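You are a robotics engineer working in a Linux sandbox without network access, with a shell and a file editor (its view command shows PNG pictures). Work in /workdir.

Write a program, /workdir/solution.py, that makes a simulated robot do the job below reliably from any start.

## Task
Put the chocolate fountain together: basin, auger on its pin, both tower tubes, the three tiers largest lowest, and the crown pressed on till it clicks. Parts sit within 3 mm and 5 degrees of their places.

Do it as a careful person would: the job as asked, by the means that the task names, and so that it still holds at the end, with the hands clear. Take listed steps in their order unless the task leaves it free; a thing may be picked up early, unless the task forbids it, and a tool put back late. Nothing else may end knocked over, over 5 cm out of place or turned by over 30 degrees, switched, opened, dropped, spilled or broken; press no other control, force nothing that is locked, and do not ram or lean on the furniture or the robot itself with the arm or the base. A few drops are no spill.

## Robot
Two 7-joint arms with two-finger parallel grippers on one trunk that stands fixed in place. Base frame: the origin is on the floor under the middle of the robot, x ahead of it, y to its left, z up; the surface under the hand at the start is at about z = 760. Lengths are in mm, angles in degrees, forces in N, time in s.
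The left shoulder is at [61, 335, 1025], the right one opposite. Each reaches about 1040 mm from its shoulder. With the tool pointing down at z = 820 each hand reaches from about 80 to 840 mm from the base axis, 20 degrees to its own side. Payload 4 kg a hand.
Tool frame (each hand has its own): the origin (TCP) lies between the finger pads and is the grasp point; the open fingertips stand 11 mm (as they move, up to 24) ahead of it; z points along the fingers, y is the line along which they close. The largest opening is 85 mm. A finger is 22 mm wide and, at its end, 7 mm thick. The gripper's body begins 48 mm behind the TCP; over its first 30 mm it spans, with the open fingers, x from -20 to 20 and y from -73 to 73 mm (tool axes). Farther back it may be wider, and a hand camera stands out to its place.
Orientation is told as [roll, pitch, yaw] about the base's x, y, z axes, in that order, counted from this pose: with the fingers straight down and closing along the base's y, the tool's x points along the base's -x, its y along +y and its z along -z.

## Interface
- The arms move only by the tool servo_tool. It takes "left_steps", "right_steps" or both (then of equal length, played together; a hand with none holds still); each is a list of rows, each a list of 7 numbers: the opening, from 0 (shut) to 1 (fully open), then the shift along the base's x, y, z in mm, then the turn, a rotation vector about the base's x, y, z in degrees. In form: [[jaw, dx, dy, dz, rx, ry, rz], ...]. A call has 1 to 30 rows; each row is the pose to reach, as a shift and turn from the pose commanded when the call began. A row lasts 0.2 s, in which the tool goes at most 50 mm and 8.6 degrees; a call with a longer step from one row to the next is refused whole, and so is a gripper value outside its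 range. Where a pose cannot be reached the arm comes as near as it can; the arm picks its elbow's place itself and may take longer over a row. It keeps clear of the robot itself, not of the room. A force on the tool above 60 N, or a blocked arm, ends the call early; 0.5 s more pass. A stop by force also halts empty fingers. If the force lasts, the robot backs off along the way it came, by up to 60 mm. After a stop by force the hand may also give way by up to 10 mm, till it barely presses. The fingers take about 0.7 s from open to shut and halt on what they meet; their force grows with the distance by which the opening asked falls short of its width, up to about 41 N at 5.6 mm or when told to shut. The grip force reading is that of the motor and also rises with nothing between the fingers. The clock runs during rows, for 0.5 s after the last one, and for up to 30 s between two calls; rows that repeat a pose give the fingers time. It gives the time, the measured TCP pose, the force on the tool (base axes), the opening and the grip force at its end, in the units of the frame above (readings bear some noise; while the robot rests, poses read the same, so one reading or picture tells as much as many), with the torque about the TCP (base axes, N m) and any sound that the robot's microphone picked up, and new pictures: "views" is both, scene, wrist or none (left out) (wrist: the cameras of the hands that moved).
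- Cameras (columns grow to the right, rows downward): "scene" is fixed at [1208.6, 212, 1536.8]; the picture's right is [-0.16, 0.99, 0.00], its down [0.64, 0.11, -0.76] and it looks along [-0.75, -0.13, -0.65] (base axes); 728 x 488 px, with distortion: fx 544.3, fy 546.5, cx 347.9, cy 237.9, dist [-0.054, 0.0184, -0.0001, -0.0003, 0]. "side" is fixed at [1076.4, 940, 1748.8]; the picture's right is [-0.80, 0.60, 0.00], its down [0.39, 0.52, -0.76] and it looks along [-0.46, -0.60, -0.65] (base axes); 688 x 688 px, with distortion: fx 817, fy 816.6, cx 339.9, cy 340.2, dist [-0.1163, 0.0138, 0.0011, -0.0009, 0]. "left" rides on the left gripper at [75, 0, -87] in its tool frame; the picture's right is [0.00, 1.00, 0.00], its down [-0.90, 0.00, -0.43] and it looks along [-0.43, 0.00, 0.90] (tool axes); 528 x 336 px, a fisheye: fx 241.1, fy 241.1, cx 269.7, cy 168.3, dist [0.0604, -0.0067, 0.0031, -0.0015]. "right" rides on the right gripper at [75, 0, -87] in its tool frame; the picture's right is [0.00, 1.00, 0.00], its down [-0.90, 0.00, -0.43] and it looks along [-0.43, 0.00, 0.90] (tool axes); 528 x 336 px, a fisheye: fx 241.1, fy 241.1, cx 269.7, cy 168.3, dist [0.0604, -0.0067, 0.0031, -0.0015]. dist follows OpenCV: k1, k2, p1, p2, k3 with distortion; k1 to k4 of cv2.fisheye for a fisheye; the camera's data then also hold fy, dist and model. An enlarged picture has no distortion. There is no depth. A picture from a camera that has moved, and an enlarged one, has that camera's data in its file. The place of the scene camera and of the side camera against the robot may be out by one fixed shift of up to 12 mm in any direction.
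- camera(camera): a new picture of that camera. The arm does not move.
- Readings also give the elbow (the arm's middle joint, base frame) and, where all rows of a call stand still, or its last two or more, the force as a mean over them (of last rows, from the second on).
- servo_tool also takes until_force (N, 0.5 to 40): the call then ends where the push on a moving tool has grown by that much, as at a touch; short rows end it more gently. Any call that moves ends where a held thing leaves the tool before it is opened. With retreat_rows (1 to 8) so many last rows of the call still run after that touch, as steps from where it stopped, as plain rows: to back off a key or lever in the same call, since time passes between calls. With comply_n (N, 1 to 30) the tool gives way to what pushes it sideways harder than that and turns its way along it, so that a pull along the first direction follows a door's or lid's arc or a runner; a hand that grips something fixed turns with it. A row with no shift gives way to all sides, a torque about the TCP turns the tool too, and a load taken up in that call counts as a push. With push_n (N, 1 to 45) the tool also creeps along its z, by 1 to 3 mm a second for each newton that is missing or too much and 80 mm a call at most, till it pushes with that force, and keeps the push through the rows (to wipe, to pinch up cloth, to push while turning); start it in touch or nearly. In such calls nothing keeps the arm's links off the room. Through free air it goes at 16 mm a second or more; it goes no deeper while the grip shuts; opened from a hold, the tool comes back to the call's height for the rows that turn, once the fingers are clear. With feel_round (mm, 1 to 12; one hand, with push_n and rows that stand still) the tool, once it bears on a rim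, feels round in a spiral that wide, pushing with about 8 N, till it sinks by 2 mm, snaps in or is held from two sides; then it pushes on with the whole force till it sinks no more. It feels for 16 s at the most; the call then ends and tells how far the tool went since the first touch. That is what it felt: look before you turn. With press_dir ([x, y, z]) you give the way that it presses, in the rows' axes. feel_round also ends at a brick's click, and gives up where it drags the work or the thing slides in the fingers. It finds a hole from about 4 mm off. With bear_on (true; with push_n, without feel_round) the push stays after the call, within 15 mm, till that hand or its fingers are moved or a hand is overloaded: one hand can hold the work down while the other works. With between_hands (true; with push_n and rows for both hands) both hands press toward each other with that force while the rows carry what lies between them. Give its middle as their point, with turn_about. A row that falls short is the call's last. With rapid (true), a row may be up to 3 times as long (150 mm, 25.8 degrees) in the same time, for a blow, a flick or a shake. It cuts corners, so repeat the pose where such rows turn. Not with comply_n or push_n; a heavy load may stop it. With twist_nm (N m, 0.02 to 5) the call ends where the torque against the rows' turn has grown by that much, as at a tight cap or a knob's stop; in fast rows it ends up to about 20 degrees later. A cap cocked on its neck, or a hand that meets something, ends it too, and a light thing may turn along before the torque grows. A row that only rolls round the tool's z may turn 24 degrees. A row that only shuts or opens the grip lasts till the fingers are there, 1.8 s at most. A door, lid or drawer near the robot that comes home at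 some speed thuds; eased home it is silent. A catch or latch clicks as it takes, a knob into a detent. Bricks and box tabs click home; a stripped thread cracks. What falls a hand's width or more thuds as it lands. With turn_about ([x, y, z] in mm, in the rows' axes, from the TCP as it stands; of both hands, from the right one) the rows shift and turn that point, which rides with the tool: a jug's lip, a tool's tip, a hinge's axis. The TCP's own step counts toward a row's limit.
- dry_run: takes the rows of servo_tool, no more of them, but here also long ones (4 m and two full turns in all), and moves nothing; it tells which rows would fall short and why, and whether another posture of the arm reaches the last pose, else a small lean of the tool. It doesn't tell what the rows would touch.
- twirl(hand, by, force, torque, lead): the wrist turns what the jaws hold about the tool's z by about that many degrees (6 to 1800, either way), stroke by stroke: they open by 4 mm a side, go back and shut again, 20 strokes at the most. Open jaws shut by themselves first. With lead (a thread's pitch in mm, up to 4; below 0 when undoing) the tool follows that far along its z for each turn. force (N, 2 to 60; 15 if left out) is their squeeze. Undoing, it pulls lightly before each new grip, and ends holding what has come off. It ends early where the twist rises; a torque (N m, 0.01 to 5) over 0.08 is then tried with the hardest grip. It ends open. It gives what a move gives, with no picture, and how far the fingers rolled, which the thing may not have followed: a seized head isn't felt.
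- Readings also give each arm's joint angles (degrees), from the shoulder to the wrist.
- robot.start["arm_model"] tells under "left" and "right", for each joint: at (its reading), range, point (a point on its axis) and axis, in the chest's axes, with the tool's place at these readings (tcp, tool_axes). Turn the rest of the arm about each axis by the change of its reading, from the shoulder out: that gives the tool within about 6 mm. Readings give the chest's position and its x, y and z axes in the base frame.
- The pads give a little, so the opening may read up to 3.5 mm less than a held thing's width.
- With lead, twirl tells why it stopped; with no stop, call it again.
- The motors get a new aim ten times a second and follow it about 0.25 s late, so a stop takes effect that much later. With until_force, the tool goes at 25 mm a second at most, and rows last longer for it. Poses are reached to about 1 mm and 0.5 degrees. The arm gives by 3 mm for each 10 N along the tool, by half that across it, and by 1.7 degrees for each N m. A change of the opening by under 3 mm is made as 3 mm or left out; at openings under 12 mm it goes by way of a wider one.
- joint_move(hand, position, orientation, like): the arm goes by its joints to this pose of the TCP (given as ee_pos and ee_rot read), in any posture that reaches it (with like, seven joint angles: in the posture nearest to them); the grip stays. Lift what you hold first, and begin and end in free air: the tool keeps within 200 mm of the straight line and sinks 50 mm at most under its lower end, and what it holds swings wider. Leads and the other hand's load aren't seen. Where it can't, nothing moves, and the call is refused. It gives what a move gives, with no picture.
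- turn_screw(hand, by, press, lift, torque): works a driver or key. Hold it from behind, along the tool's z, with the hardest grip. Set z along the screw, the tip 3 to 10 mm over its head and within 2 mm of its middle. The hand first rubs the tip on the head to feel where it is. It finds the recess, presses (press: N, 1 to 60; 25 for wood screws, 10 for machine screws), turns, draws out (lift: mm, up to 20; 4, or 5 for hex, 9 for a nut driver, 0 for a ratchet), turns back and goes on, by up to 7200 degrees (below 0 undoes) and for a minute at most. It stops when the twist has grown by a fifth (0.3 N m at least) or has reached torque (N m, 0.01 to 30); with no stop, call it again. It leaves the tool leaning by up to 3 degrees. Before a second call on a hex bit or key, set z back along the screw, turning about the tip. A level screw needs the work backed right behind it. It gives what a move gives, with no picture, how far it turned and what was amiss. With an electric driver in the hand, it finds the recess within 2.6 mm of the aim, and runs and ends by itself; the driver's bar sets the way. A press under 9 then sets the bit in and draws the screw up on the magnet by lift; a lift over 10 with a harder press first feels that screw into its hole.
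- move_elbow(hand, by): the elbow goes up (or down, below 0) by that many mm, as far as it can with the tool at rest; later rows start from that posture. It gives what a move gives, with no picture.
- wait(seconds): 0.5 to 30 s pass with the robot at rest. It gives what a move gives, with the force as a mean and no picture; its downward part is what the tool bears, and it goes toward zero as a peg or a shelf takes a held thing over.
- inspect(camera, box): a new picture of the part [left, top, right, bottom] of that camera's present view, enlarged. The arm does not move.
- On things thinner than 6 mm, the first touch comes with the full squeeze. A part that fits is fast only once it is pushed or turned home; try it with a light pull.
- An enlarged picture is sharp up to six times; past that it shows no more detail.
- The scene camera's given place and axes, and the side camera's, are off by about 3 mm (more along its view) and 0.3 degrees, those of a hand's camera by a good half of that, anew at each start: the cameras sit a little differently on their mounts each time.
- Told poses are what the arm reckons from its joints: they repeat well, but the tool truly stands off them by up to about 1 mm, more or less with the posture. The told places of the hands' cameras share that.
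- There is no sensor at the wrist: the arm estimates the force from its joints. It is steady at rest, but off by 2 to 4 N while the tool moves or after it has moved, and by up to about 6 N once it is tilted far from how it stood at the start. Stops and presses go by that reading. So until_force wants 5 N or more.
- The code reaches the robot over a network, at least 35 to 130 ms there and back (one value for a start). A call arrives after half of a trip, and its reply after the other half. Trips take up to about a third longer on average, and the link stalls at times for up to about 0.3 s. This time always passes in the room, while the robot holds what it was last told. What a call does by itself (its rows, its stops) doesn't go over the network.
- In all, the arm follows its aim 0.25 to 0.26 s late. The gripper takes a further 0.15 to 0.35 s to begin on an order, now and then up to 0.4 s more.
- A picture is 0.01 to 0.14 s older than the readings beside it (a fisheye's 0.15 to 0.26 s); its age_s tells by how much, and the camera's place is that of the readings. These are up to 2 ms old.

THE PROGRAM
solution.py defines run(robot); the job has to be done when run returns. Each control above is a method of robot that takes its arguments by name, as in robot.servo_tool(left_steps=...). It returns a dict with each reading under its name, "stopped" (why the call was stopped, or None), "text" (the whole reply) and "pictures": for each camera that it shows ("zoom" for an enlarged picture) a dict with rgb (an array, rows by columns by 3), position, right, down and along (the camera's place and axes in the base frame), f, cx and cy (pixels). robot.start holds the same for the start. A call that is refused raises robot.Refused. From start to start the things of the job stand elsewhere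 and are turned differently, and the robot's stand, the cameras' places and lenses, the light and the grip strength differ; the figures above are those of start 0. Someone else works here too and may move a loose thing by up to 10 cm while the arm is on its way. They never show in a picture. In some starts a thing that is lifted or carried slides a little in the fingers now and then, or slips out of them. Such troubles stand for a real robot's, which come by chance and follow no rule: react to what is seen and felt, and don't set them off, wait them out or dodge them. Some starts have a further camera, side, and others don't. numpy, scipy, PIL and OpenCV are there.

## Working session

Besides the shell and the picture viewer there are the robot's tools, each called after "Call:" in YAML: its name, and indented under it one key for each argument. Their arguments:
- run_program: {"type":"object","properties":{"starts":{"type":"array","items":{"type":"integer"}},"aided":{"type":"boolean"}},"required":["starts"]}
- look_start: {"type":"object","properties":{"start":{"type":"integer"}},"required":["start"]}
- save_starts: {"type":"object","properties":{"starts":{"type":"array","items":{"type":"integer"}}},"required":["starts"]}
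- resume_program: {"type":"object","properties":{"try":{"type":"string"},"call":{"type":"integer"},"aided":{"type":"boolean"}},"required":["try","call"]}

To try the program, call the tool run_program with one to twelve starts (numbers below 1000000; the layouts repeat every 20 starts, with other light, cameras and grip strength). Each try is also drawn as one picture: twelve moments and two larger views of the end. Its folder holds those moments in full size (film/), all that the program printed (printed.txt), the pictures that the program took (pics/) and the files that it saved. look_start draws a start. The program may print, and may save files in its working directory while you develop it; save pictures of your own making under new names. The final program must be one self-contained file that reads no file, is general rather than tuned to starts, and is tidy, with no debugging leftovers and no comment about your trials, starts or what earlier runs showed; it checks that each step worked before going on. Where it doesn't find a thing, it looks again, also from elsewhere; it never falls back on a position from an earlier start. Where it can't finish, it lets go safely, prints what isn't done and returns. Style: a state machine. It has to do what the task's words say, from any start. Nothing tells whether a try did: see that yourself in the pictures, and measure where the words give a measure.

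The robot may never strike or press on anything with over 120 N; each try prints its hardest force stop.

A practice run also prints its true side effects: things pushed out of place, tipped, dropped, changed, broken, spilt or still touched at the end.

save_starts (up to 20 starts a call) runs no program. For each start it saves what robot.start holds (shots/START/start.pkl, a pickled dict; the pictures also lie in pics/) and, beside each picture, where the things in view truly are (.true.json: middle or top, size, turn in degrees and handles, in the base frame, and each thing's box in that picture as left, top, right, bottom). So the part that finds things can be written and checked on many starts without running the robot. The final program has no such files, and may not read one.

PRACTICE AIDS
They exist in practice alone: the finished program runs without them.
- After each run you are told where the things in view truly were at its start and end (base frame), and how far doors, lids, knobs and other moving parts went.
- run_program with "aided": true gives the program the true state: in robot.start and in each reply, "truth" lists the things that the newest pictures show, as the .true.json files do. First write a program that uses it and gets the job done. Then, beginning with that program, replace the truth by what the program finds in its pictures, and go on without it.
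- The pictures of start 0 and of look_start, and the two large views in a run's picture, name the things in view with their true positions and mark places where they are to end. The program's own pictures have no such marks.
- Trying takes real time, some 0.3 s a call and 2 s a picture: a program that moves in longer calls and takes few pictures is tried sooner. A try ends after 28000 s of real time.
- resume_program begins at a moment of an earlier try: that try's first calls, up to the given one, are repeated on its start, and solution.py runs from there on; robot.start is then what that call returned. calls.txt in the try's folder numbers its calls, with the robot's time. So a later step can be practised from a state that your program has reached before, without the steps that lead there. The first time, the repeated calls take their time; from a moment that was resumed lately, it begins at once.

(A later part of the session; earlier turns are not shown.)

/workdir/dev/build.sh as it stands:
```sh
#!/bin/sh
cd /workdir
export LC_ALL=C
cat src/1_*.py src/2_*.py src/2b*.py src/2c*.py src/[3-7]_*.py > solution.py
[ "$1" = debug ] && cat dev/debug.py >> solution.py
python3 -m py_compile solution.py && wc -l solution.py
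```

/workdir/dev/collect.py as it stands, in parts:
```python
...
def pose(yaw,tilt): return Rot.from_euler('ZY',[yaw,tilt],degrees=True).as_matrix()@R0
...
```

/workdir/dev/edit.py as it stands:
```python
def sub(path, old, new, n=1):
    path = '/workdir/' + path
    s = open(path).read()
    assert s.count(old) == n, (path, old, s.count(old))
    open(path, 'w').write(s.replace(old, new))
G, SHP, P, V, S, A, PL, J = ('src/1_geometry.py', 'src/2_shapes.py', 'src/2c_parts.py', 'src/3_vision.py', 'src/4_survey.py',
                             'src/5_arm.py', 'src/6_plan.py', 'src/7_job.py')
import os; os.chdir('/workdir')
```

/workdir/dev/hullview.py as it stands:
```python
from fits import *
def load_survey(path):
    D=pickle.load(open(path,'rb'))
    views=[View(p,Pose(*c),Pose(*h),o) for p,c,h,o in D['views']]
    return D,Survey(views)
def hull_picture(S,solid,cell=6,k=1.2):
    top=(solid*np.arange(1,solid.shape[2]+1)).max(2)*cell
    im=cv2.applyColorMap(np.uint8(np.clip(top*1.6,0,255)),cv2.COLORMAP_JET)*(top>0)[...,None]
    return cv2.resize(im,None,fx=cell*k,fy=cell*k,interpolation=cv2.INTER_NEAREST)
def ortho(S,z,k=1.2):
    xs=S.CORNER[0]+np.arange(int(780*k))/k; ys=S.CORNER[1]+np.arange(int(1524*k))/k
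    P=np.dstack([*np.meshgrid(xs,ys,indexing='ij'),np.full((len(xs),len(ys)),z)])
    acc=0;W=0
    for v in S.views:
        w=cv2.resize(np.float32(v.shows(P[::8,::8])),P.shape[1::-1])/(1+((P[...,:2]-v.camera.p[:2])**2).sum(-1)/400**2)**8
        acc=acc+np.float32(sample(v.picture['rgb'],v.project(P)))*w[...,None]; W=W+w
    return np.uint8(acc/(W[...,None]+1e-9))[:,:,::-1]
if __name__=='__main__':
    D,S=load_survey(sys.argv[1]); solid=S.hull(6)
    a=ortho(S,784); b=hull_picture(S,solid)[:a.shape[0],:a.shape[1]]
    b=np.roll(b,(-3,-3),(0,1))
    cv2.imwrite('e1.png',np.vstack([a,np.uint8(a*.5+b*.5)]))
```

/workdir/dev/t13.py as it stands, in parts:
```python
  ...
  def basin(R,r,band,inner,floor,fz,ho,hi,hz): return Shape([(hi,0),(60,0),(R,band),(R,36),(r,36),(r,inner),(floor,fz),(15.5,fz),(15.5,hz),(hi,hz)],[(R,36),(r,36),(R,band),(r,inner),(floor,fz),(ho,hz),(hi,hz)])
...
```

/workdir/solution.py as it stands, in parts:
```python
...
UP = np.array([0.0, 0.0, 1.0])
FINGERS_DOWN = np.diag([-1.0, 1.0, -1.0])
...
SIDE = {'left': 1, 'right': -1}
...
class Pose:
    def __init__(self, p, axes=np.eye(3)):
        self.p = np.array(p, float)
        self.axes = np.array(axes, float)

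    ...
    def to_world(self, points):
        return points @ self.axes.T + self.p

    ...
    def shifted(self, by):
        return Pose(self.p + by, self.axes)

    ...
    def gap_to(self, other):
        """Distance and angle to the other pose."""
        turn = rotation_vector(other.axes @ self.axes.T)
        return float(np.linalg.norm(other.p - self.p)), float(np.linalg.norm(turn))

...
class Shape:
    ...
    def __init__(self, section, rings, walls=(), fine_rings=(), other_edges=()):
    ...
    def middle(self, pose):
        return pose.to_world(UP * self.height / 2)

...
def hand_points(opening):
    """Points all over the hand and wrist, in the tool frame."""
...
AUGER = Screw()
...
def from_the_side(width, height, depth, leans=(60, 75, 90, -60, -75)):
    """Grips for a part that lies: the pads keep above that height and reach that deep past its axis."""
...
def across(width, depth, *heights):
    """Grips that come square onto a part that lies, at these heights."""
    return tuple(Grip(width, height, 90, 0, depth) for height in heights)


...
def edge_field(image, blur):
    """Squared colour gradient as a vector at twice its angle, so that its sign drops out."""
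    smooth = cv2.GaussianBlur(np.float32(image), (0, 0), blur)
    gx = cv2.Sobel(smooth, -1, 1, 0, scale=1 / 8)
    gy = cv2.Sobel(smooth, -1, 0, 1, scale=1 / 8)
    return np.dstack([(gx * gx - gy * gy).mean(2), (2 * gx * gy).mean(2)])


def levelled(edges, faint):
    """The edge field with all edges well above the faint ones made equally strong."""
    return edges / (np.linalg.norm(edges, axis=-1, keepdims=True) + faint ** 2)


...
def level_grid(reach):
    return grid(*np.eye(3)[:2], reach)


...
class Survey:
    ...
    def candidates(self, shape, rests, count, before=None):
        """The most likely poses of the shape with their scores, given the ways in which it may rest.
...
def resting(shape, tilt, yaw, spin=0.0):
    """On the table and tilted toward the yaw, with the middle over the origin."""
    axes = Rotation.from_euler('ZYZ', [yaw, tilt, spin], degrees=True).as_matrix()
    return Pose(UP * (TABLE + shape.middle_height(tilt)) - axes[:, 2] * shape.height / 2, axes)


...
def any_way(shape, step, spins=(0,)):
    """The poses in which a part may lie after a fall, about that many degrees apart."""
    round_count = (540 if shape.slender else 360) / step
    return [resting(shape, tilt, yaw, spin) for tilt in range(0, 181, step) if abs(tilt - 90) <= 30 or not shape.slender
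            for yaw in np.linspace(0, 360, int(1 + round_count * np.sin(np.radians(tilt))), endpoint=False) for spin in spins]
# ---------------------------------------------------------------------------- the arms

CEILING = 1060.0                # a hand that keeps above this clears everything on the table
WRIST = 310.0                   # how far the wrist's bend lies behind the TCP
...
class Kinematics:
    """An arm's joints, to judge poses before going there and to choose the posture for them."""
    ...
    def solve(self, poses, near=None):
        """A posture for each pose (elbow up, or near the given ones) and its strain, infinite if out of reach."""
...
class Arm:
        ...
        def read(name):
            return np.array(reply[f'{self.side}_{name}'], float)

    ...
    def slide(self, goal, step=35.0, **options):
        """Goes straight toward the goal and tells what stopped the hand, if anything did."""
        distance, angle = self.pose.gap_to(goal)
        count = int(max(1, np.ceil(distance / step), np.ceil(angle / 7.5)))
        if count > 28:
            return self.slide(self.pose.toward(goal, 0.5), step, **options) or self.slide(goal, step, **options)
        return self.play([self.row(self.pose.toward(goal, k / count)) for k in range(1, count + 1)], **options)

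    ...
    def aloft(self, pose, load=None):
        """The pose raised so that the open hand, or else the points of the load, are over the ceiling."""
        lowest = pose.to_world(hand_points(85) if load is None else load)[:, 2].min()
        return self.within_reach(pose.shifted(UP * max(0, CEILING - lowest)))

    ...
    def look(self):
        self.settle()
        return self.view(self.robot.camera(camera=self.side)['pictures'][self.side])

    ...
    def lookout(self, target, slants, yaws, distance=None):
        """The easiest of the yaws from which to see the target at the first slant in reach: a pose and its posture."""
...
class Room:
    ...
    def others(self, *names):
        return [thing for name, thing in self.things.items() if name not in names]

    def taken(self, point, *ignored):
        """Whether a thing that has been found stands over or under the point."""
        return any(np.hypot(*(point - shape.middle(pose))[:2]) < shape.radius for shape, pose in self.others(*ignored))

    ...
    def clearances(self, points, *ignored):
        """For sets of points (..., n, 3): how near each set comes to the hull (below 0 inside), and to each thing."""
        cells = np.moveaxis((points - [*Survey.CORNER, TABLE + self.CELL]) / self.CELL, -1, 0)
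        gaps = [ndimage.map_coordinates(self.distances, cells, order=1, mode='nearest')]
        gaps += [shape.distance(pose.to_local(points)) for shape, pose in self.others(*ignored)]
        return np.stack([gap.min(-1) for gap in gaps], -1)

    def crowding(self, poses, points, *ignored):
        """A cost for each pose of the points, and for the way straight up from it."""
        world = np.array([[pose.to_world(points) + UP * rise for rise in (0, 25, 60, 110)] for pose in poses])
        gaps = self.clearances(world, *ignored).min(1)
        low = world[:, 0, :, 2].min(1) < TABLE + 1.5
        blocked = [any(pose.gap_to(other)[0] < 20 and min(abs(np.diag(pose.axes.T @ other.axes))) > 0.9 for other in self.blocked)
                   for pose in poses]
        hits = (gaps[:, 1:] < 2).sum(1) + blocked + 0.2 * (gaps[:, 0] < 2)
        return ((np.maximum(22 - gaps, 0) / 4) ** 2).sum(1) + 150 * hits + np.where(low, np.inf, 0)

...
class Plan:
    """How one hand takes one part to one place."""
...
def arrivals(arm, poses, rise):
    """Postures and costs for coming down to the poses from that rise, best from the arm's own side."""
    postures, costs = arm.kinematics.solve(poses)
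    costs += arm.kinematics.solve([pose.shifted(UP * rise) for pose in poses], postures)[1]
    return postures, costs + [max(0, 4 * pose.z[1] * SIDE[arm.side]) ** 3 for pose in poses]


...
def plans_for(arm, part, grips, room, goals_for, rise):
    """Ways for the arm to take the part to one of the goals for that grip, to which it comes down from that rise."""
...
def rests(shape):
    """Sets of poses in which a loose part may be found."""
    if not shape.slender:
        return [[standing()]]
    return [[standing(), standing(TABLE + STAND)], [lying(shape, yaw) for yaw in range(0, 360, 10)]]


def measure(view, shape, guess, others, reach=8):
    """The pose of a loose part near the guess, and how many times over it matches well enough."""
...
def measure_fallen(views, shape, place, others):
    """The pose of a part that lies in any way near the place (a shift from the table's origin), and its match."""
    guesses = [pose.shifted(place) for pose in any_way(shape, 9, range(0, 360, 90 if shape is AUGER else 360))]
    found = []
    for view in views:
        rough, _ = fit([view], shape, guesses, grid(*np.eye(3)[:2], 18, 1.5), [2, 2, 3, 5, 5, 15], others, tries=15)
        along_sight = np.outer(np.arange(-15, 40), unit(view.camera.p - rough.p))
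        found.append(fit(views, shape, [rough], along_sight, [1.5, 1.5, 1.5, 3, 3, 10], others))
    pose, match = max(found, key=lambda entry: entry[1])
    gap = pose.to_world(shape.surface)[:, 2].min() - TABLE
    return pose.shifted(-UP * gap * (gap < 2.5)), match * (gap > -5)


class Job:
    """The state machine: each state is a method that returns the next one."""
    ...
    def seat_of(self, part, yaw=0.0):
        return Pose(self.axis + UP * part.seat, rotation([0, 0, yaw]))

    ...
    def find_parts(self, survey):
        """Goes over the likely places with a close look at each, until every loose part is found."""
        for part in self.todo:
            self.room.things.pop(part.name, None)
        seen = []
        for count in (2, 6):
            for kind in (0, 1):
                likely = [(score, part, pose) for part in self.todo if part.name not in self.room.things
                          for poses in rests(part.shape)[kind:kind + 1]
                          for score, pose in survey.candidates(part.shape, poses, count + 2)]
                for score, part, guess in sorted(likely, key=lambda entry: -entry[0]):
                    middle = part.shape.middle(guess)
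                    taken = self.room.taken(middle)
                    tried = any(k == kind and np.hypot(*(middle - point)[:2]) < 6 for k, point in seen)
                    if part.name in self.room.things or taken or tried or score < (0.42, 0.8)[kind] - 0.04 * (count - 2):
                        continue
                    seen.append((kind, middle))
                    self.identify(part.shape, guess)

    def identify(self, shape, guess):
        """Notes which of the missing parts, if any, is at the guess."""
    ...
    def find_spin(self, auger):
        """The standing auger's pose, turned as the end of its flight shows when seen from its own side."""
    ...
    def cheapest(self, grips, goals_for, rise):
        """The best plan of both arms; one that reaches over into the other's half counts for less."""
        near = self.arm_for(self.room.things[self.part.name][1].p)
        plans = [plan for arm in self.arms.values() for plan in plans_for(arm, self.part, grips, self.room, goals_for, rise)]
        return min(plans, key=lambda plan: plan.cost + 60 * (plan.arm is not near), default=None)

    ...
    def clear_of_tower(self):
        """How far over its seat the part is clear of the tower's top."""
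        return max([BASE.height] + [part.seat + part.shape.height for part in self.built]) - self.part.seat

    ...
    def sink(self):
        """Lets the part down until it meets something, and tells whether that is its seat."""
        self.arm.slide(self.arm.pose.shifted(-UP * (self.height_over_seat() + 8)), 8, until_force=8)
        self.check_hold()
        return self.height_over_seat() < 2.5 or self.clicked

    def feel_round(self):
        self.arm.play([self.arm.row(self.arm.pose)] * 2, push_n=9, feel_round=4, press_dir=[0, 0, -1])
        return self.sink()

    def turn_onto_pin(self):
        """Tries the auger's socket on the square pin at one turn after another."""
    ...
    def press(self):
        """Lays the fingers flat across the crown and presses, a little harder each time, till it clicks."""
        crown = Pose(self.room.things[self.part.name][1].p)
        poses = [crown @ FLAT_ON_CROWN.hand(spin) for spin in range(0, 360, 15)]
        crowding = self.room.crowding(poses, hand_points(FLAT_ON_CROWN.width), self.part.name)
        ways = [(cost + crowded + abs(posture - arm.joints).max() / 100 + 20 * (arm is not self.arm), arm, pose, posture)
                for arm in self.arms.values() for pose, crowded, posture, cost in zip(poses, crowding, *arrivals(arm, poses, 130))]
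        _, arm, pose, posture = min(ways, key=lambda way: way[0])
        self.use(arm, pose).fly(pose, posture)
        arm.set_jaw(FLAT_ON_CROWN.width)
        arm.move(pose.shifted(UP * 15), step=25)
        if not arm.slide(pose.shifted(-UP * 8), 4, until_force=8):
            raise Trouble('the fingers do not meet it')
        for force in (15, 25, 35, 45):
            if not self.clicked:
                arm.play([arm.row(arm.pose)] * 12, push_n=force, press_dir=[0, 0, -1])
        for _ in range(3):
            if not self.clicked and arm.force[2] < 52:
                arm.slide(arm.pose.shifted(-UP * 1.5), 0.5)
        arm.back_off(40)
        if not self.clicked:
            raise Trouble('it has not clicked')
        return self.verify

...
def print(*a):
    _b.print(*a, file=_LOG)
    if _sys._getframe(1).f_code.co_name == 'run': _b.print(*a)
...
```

```bash
cd /workdir && cp -r src dev/src_035 && cat > dev/e64.py <<'EOF'
from edit import *
sub(J, "if not arm.slide(pose.shifted(-UP * 8), 4, until_force=8):", "if not arm.slide(pose.shifted(-UP * 16), 4, until_force=8):")
EOF
python dev/e64.py; sh dev/build.sh; python -m pyflakes solution.py 2>&1 | head; awk 'length > 120 {print FILENAME":"FNR": "length}' src/*.py | wc -l; awk 'length > 120 {print FILENAME":"FNR": "$0}' src/*.py | cut -c5-; python - <<'EOF'
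import ast, re
s = open('/workdir/solution.py').read()
t = ast.parse(s)
names = set()
for n in ast.walk(t):
    if isinstance(n, (ast.FunctionDef, ast.ClassDef)): names.add(n.name)
    if isinstance(n, ast.Name) and isinstance(n.ctx, ast.Store) and n.id.isupper(): names.add(n.id)
    if isinstance(n, ast.Attribute) and isinstance(n.ctx, ast.Store): names.add(n.attr)
print([n for n in names if len(re.findall(r'\b' + n + r'\b', s)) < 2])
EOF
```

```text
1664 solution.py
python3.13: No module named pyflakes
43
2c_parts.py:17:         section = [*outside, (neck, height), (bore, height), (bore, hub), (neck, hub), *(outside[::-1] - [2, 2]).clip(0)]
2c_parts.py:18:         super().__init__(section, [(radius, 0), (neck, height), (bore, height)], [(neck, shoulder + 2, height)], [(bore, hub)])
2c_parts.py:37:         helix = np.stack([self.FLIGHT * np.cos(a), self.FLIGHT * np.sin(a), self.START + self.PITCH * a / (2 * np.pi)], 1)
2c_parts.py:43:         self.envelope = np.vstack([self.section[:3], [(self.FLIGHT, self.START), (self.FLIGHT, end), (4, end)], self.section[4:]])
2c_parts.py:61: WIDE_TUBE = Shape([(16.2, 0), (19, 0), (19, 46), (23, 46), (23, 50), (19, 50), (19, 75), (18.2, 76), (17.2, 76), (16.2, 75)],
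2c_parts.py:64: NARROW_TUBE = Shape([(12.6, 0), (15.5, 0), (15.5, 14), (19, 14), (19, 24), (15.5, 24), (15.5, 86), (14.5, 88), (12.6, 88)],
2c_parts.py:145:               from_the_side(31, 48, 11.5) + from_the_side(31, 27, 12) + from_the_side(38, 16, 13), across(31, 11.5, 80), 93),
4_survey.py:45:         channels = weight, covered, levelled(edge_field(image, 0.8), 5.0), suspect, colour - colour.mean(2, keepdims=True)
4_survey.py:56:             laid = cv2.warpAffine(flat, warp, size, flags=cv2.INTER_LINEAR | cv2.WARP_INVERSE_MAP, borderValue=[self.ONE] * 4)
4_survey.py:69:             self.layers[z] = [np.pad(np.int8(np.round(self.ONE * cv2.GaussianBlur(np.float32(plane), (0, 0), 0.7))), self.BORDER)
4_survey.py:72:         return [np.float32(plane[i:i + self.SIZE[0]:stride, j:j + self.SIZE[1]:stride]) / self.ONE for plane in self.layers[z]]
4_survey.py:105:         return [(best[i, j], rests[scores[:, i, j].argmax()].shifted([*(self.CORNER + self.CELL * stride * np.array([i, j])), 0]))
4_survey.py:145:             for yaw in np.linspace(0, 360, int(1 + round_count * np.sin(np.radians(tilt))), endpoint=False) for spin in spins]
5_arm.py:69:         self.kinematics = Kinematics(start['arm_model'][side], Pose(start['chest position'], np.transpose(start['chest axes'])))
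5_arm.py:81:         self.pose = Pose(read('ee_pos'), Rotation.from_euler('xyz', read('ee_rot'), degrees=True).as_matrix() @ FINGERS_DOWN)
5_arm.py:140:             reply = self.call('joint_move', hand=self.side, position=goal.p.tolist(), orientation=angles.tolist(), like=like.tolist())
6_plan.py:23:             self.area = cv2.convexHull(np.float32(np.vstack([pose.to_world(shape.surface)[:, :2] for shape, pose in self.others()])))
6_plan.py:49:         blocked = [any(pose.gap_to(other)[0] < 20 and min(abs(np.diag(pose.axes.T @ other.axes))) > 0.9 for other in self.blocked)
6_plan.py:60:         return [pose for pose in poses if self.clearances(pose.to_world(part.shape.surface) + rises, part.name).min() > 35]
6_plan.py:64:         shifts = [np.zeros(3)] + [rotation([0, 0, yaw]) @ [reach, 0, 0] for reach in (20, 35, 50) for yaw in range(0, 360, 30)]
6_plan.py:85:             world = np.array([a.toward(b, share).to_world(points) for a, b in zip(way, way[1:]) for share in np.linspace(0, 1, 20)])
6_plan.py:135:         costs += arm.kinematics.solve([arm.aloft(pick) for pick in picks], postures)[1] / 2 + rank * (4 if pose.upright else 0.3)
6_plan.py:137:         crowding = np.array([room.crowding(picks, hand_points(opening), part.name) for opening in openings]) + [[0], [6]]
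6_plan.py:150:                     yield Plan(arm, grip, float(openings[crowding[:, k].argmin()]), hands[k], goals[j], postures[k], ends[j],
7_job.py:19:         poses = [lying(shape, bearing(guess.z) + turn + end).shifted(middle * [1, 1, 0]) for turn in range(-8, 9, 4) for end in (0, 180)]
7_job.py:106:         """Gives the work at these poses to this arm. The other watches the tower unless it would be in the way there."""
7_job.py:152:         guesses = [self.seat_of(part, spin).shifted(UP * rise) for rise in np.arange(0, self.clear_of_tower() + 2, 3) for spin in spins]
7_job.py:154:         pose, match = fit([view], part.shape, guesses, level_grid(3), [1.5, 1.5, 2, 3, 3, 10], self.room.others(part.name))
7_job.py:161:         """Where the part may have fallen, on the table or in the basin: rough poses and their levels, the best first."""
7_job.py:167:             for score, pose in now.candidates(shape, [rest.shifted(UP * level) for rest in any_way(shape, 15)], 12, before):
7_job.py:184:                 pose, match = measure_fallen(views, shape, shape.middle(guess) * [1, 1, 0] + UP * level, self.room.others())
7_job.py:213:         """Finds how the camera truly sits on the hand, and the pose of the base, from views all round it or its basin."""
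7_job.py:217:             pose, posture = arm.lookout(self.axis + UP * 60, (slant, slant + 15), (yaw + np.array([0, 20, 40])) * SIDE[arm.side], distance)
7_job.py:252:                     if part.name in self.room.things or taken or tried or score < (0.42, 0.8)[kind] - 0.04 * (count - 2):
7_job.py:264:         found = [(*measure(view, part.shape, Pose(middle - guess.z * part.shape.height / 2, guess.axes), self.room.others()), part)
7_job.py:268:             self.room.things[part.name] = (part.shape, self.find_spin(pose) if part.shape is AUGER and pose.upright else pose)
7_job.py:303:         plans = [plan for arm in self.arms.values() for plan in plans_for(arm, self.part, grips, self.room, goals_for, rise)]
7_job.py:315:             aside = spots and self.cheapest(grips + part.spare_grips, lambda hand: [hand_uppermost(spot, hand) for spot in spots], 40)
7_job.py:490:         """Lets the part down, feels for the way on where it stops too soon, and lifts it for a new look if that fails."""
7_job.py:491:         if self.sink() or self.feel_round() or (self.turn_onto_pin() if self.part.shape is AUGER else self.feel_round()):
7_job.py:524:         pose, match = fit([view], part.shape, [seat], level_grid(3), [1.5, 1.5, 2, 1.5, 1.5, 3], self.room.others(part.name))
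7_job.py:535:         ways = [(cost + crowded + abs(posture - arm.joints).max() / 100 + 20 * (arm is not self.arm), arm, pose, posture)
7_job.py:536:                 for arm in self.arms.values() for pose, crowded, posture, cost in zip(poses, crowding, *arrivals(arm, poses, 130))]
['__matmul__']
```

```bash
cd /workdir && cat > dev/e65.py <<'EOF'
from edit import *
# ---- parts
sub(P, '''        section = [*outside, (neck, height), (bore, height), (bore, hub), (neck, hub), *(outside[::-1] - [2, 2]).clip(0)]
        super().__init__(section, [(radius, 0), (neck, height), (bore, height)], [(neck, shoulder + 2, height)], [(bore, hub)])
''', '''        inside = (outside[::-1] - [2, 2]).clip(0)
        super().__init__([*outside, (neck, height), (bore, height), (bore, hub), (neck, hub), *inside],
                         [(radius, 0), (neck, height), (bore, height)], [(neck, shoulder + 2, height)], [(bore, hub)])
''')
sub(P, '''        helix = np.stack([self.FLIGHT * np.cos(a), self.FLIGHT * np.sin(a), self.START + self.PITCH * a / (2 * np.pi)], 1)
''', '''        rise = self.START + self.PITCH * a / (2 * np.pi)
        helix = np.stack([self.FLIGHT * np.cos(a), self.FLIGHT * np.sin(a), rise], 1)
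''')
sub(P, '''        self.envelope = np.vstack([self.section[:3], [(self.FLIGHT, self.START), (self.FLIGHT, end), (4, end)], self.section[4:]])
''', '''        round_flight = [(self.FLIGHT, self.START), (self.FLIGHT, end), (4, end)]
        self.envelope = np.vstack([self.section[:3], round_flight, self.section[4:]])
''')
sub(P, '''(19, 50), (19, 75), (18.2, 76), (17.2, 76), (16.2, 75)],''', '''(19, 50), (19, 75), (18.2, 76), (17.2, 76),
                   (16.2, 75)],''')
sub(P, '''(15.5, 24), (15.5, 86), (14.5, 88), (12.6, 88)],''', '''(15.5, 24), (15.5, 86), (14.5, 88),
                     (12.6, 88)],''')
sub(P, '''from_the_side(38, 16, 13), across(31, 11.5, 80), 93),''', '''from_the_side(38, 16, 13),
              across(31, 11.5, 80), 93),''')
# ---- survey
sub(S, '''        channels = weight, covered, levelled(edge_field(image, 0.8), 5.0), suspect, colour - colour.mean(2, keepdims=True)
''', '''        colour -= colour.mean(2, keepdims=True)
        channels = weight, covered, levelled(edge_field(image, 0.8), 5.0), suspect, colour
''')
sub(S, '''cv2.WARP_INVERSE_MAP, borderValue''', '''cv2.WARP_INVERSE_MAP,
                                  borderValue''')
sub(S, '''            self.layers[z] = [np.pad(np.int8(np.round(self.ONE * cv2.GaussianBlur(np.float32(plane), (0, 0), 0.7))), self.BORDER)
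                              for plane in planes]
''', '''            planes = [cv2.GaussianBlur(np.float32(plane), (0, 0), 0.7) for plane in planes]
            self.layers[z] = [np.pad(np.int8(np.round(self.ONE * plane)), self.BORDER) for plane in planes]
''')
sub(S, '''        return [np.float32(plane[i:i + self.SIZE[0]:stride, j:j + self.SIZE[1]:stride]) / self.ONE for plane in self.layers[z]]
''', '''        window = np.s_[i:i + self.SIZE[0]:stride, j:j + self.SIZE[1]:stride]
        return [np.float32(plane[window]) / self.ONE for plane in self.layers[z]]
''')
sub(S, '''        return [(best[i, j], rests[scores[:, i, j].argmax()].shifted([*(self.CORNER + self.CELL * stride * np.array([i, j])), 0]))
                for i, j in peaks]
''', '''        return [(best[i, j], rests[scores[:, i, j].argmax()].shifted([x, y, 0]))
                for (i, j), (x, y) in zip(peaks, self.CORNER + self.CELL * stride * peaks)]
''')
sub(S, '''    return [resting(shape, tilt, yaw, spin) for tilt in range(0, 181, step) if abs(tilt - 90) <= 30 or not shape.slender
            for yaw in np.linspace(0, 360, int(1 + round_count * np.sin(np.radians(tilt))), endpoint=False) for spin in spins]
''', '''    return [resting(shape, tilt, yaw, spin)
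            for tilt in range(0, 181, step) if abs(tilt - 90) <= 30 or not shape.slender
            for yaw in np.linspace(0, 360, int(1 + round_count * np.sin(np.radians(tilt))), endpoint=False)
            for spin in spins]
''')
# ---- arm
sub(A, '''        self.kinematics = Kinematics(start['arm_model'][side], Pose(start['chest position'], np.transpose(start['chest axes'])))
''', '''        chest = Pose(start['chest position'], np.transpose(start['chest axes']))
        self.kinematics = Kinematics(start['arm_model'][side], chest)
''')
sub(A, '''        self.pose = Pose(read('ee_pos'), Rotation.from_euler('xyz', read('ee_rot'), degrees=True).as_matrix() @ FINGERS_DOWN)
''', '''        turn = Rotation.from_euler('xyz', read('ee_rot'), degrees=True).as_matrix()
        self.pose = Pose(read('ee_pos'), turn @ FINGERS_DOWN)
''')
sub(A, '''orientation=angles.tolist(), like=like.tolist())''', '''orientation=angles.tolist(),
                              like=like.tolist())''')
# ---- plan
sub(PL, '''            self.area = cv2.convexHull(np.float32(np.vstack([pose.to_world(shape.surface)[:, :2] for shape, pose in self.others()])))
''', '''            points = np.vstack([pose.to_world(shape.surface) for shape, pose in self.others()])
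            self.area = cv2.convexHull(np.ascontiguousarray(points[:, :2], np.float32))
''')
sub(PL, '''        blocked = [any(pose.gap_to(other)[0] < 20 and min(abs(np.diag(pose.axes.T @ other.axes))) > 0.9 for other in self.blocked)
                   for pose in poses]
        hits = (gaps[:, 1:] < 2).sum(1) + blocked + 0.2 * (gaps[:, 0] < 2)
''', '''        hits = (gaps[:, 1:] < 2).sum(1) + [self.is_blocked(pose) for pose in poses] + 0.2 * (gaps[:, 0] < 2)
''')
sub(PL, '''    def crowding(self, poses''', '''    def is_blocked(self, pose):
        return any(pose.gap_to(other)[0] < 20 and abs(np.diag(pose.axes.T @ other.axes)).min() > 0.9
                   for other in self.blocked)

    def crowding(self, poses''')
sub(PL, '''        return [pose for pose in poses if self.clearances(pose.to_world(part.shape.surface) + rises, part.name).min() > 35]
''', '''        return [pose for pose in poses
                if self.clearances(pose.to_world(part.shape.surface) + rises, part.name).min() > 35]
''')
sub(PL, '''for reach in (20, 35, 50) for yaw in range(0, 360, 30)]''', '''
                                  for reach in (20, 35, 50) for yaw in range(0, 360, 30)]''')
sub(PL, '''@ [reach, 0, 0] 
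''', '''@ [reach, 0, 0]
''')
sub(PL, '''.to_world(points) for a, b in zip(way, way[1:]) for share''', '''.to_world(points)
                              for a, b in zip(way, way[1:]) for share''')
sub(PL, '''        costs += arm.kinematics.solve([arm.aloft(pick) for pick in picks], postures)[1] / 2 + rank * (4 if pose.upright else 0.3)
''', '''        costs += arm.kinematics.solve([arm.aloft(pick) for pick in picks], postures)[1] / 2
        costs += rank * (4 if pose.upright else 0.3)
''')
sub(PL, '''        crowding = np.array([room.crowding(picks, hand_points(opening), part.name) for opening in openings]) + [[0], [6]]
''', '''        crowding = np.array([room.crowding(picks, hand_points(opening), part.name) for opening in openings])
        crowding[1] += 6
''')
sub(PL, '''                    yield Plan(arm, grip, float(openings[crowding[:, k].argmin()]), hands[k], goals[j], postures[k], ends[j],
                               crowding[:, k].min(), costs[k] + extra[j])''', '''                    yield Plan(arm, grip, float(openings[crowding[:, k].argmin()]), hands[k], goals[j],
                               postures[k], ends[j], crowding[:, k].min(), costs[k] + extra[j])''')
# ---- job
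sub(J, '''.shifted(middle * [1, 1, 0]) for turn in range(-8, 9, 4)''', '''.shifted(middle * [1, 1, 0])
                 for turn in range(-8, 9, 4)''')
sub(J, '''"""Gives the work at these poses to this arm. The other watches the tower unless it would be in the way there."""''',
       '''"""Gives the work at these poses to this arm. The other watches the tower, unless that is in the way."""''')
sub(J, '''        guesses = [self.seat_of(part, spin).shifted(UP * rise) for rise in np.arange(0, self.clear_of_tower() + 2, 3) for spin in spins]
''', '''        guesses = [self.seat_of(part, spin).shifted(UP * rise)
                   for rise in np.arange(0, self.clear_of_tower() + 2, 3) for spin in spins]
''')
sub(J, '''level_grid(3), [1.5, 1.5, 2, 3, 3, 10], self.room.others(part.name))''', '''level_grid(3), [1.5, 1.5, 2, 3, 3, 10],
                          self.room.others(part.name))''')
sub(J, '''"""Where the part may have fallen, on the table or in the basin: rough poses and their levels, the best first."""''',
       '''"""Where the part may have fallen, on the table or in the basin: rough poses with their levels, best first."""''')
sub(J, '''            for score, pose in now.candidates(shape, [rest.shifted(UP * level) for rest in any_way(shape, 15)], 12, before):
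''', '''            poses = [pose.shifted(UP * level) for pose in any_way(shape, 15)]
            for score, pose in now.candidates(shape, poses, 12, before):
''')
sub(J, '''                pose, match = measure_fallen(views, shape, shape.middle(guess) * [1, 1, 0] + UP * level, self.room.others())
''', '''                place = shape.middle(guess) * [1, 1, 0] + UP * level
                pose, match = measure_fallen(views, shape, place, self.room.others())
''')
sub(J, '''"""Finds how the camera truly sits on the hand, and the pose of the base, from views all round it or its basin."""''',
       '''"""Finds how the camera truly sits on the hand, and the base's pose, from views all round it or its basin."""''')
sub(J, '''            pose, posture = arm.lookout(self.axis + UP * 60, (slant, slant + 15), (yaw + np.array([0, 20, 40])) * SIDE[arm.side], distance)
''', '''            yaws = (yaw + np.array([0, 20, 40])) * SIDE[arm.side]
            pose, posture = arm.lookout(self.axis + UP * 60, (slant, slant + 15), yaws, distance)
''')
sub(J, '''                    taken = self.room.taken(middle)
                    tried = any(k == kind and np.hypot(*(middle - point)[:2]) < 6 for k, point in seen)
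                    if part.name in self.room.things or taken or tried or score < (0.42, 0.8)[kind] - 0.04 * (count - 2):
                        continue
                    seen.append((kind, middle))
                    self.identify(part.shape, guess)
''', '''                    faint = score < (0.42, 0.8)[kind] - 0.04 * (count - 2)
                    tried = any(k == kind and np.hypot(*(middle - point)[:2]) < 6 for k, point in seen)
                    if not (faint or tried or part.name in self.room.things or self.room.taken(middle)):
                        seen.append((kind, middle))
                        self.identify(part.shape, guess)
''')
sub(J, '''        found = [(*measure(view, part.shape, Pose(middle - guess.z * part.shape.height / 2, guess.axes), self.room.others()), part)
                 for part in self.todo if part.name not in self.room.things and (guess.upright or part.shape.slender)]
        pose, match, part = max(found, key=lambda entry: entry[1])
        if match > 1:
            self.room.things[part.name] = (part.shape, self.find_spin(pose) if part.shape is AUGER and pose.upright else pose)
''', '''        found = []
        for part in self.todo:
            if part.name not in self.room.things and (guess.upright or part.shape.slender):
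                near = Pose(middle - guess.z * part.shape.height / 2, guess.axes)
                found.append((*measure(view, part.shape, near, self.room.others()), part))
        pose, match, part = max(found, key=lambda entry: entry[1])
        if match > 1:
            if part.shape is AUGER and pose.upright:
                pose = self.find_spin(pose)
            self.room.things[part.name] = (part.shape, pose)
''')
sub(J, '''        plans = [plan for arm in self.arms.values() for plan in plans_for(''', '''        plans = [plan for arm in self.arms.values()
                 for plan in plans_for(''')
sub(J, '''self.cheapest(grips + part.spare_grips, lambda hand:''', '''self.cheapest(grips + part.spare_grips,
                                            lambda hand:''')
sub(J, '''        """Lets the part down, feels for the way on where it stops too soon, and lifts it for a new look if that fails."""
        if self.sink() or self.feel_round() or (self.turn_onto_pin() if self.part.shape is AUGER else self.feel_round()):
''', '''        """Lets the part down, feels for the way on where it stops too soon, and else lifts it for a new look."""
        last_resort = self.turn_onto_pin if self.part.shape is AUGER else self.feel_round
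        if self.sink() or self.feel_round() or last_resort():
''')
sub(J, '''[1.5, 1.5, 2, 1.5, 1.5, 3], self.room.others(part.name))''', '''[1.5, 1.5, 2, 1.5, 1.5, 3],
                          self.room.others(part.name))''')
sub(J, '''        ways = [(cost + crowded + abs(posture - arm.joints).max() / 100 + 20 * (arm is not self.arm), arm, pose, posture)
                for arm in self.arms.values() for pose, crowded, posture, cost in zip(poses, crowding, *arrivals(arm, poses, 130))]
''', '''        ways = []
        for arm in self.arms.values():
            postures, costs = arrivals(arm, poses, 130)
            costs += crowding + abs(postures - arm.joints).max(1) / 100 + 20 * (arm is not self.arm)
            ways.append((costs.min(), arm, poses[costs.argmin()], postures[costs.argmin()]))
''')
EOF
python dev/e65.py; sh dev/build.sh; awk 'length > 120 {print FILENAME":"FNR": "$0}' src/*.py; grep -n " $" solution.py | head; sed -n 1,30p dev/t21.py
```

```text
1703 solution.py
from hullview import *
import json,time
def truth(s):
    T={}
    for f in glob.glob(f'/workdir/shots/{s}/pics/*.true.json'):
        d=json.load(open(f))
        for t in (d if isinstance(d,list) else d.get('things',d)): T[t['name']]=t
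    return T
if not os.path.exists('hull43.npy'):
    D,S=load_survey(sorted(glob.glob('../runs/012_start43/survey*.pkl'))[0])
    R=Room(); R.things={k:(NAME[n],Pose(p,a)) for k,(n,p,a) in D['things'].items()}; R.take_hull(S); np.save('hull43.npy',R.distances<0)
H=np.load('hull43.npy')
NM={id(v):k for k,v in SH.items()}
class Rb: pass
def job(s):
    r=Rb(); r.start=pickle.load(open(f'/workdir/shots/{s}/start.pkl','rb')); J=Job(r); T=truth(s)
    b=np.array(T['chocolate fountain base']['centre'][:2])
    solid=ndimage.shift(H,[*np.round((b-[455,20])/6),0],order=0)
    pts=np.moveaxis(np.indices(solid.shape),0,-1)*6+[*Survey.CORNER,TABLE+6]
    solid&=~((pts[...,0]<b[0]+115)&(pts[...,1]<b[1]-80))
    st=T.get('drying stand',dict(centre=[b[0]+65,b[1]-220,773],yaw=-90)); loc=Pose(st['centre'],rotation([0,0,st['yaw']])).to_local(pts)
    solid|=(abs(loc[...,0])<92)&(abs(loc[...,1])<30)&(pts[...,2]<790)
    J.set_axis(b)
    for p in PARTS:
        t=T[NM[id(p.shape)]]
        if t['tilt']>30: pose=lying(p.shape,t['yaw']+LY).shifted([*t['centre'][:2],0])
        else: pose=true_pose(t)
        J.room.things[p.name]=(p.shape,pose); solid&=p.shape.distance(pose.to_local(pts))>14
    J.room.distances=np.where(solid,.5-ndimage.distance_transform_edt(solid),ndimage.distance_transform_edt(~solid)-.5)*6
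    J.pin=Pose(J.axis); J.room.area=cv2.convexHull(np.float32(np.vstack([pose.to_world(shape.surface)[:, :2] for shape, pose in J.room.others()])))
```

```bash
cd /workdir && sh dev/build.sh debug && (cd dev && timeout 250 python t21.py 3 2>&1 | tail -9 | cut -c1-170)
```

```text
1779 solution.py
3 basi l0 0/23 | auge r0 0/5 | wide r45 0/20 | narr r0 0/20 | larg l45 0/52 | medi r45 0/28 | smal r0 0/30 | crow r0 0/14 16
```

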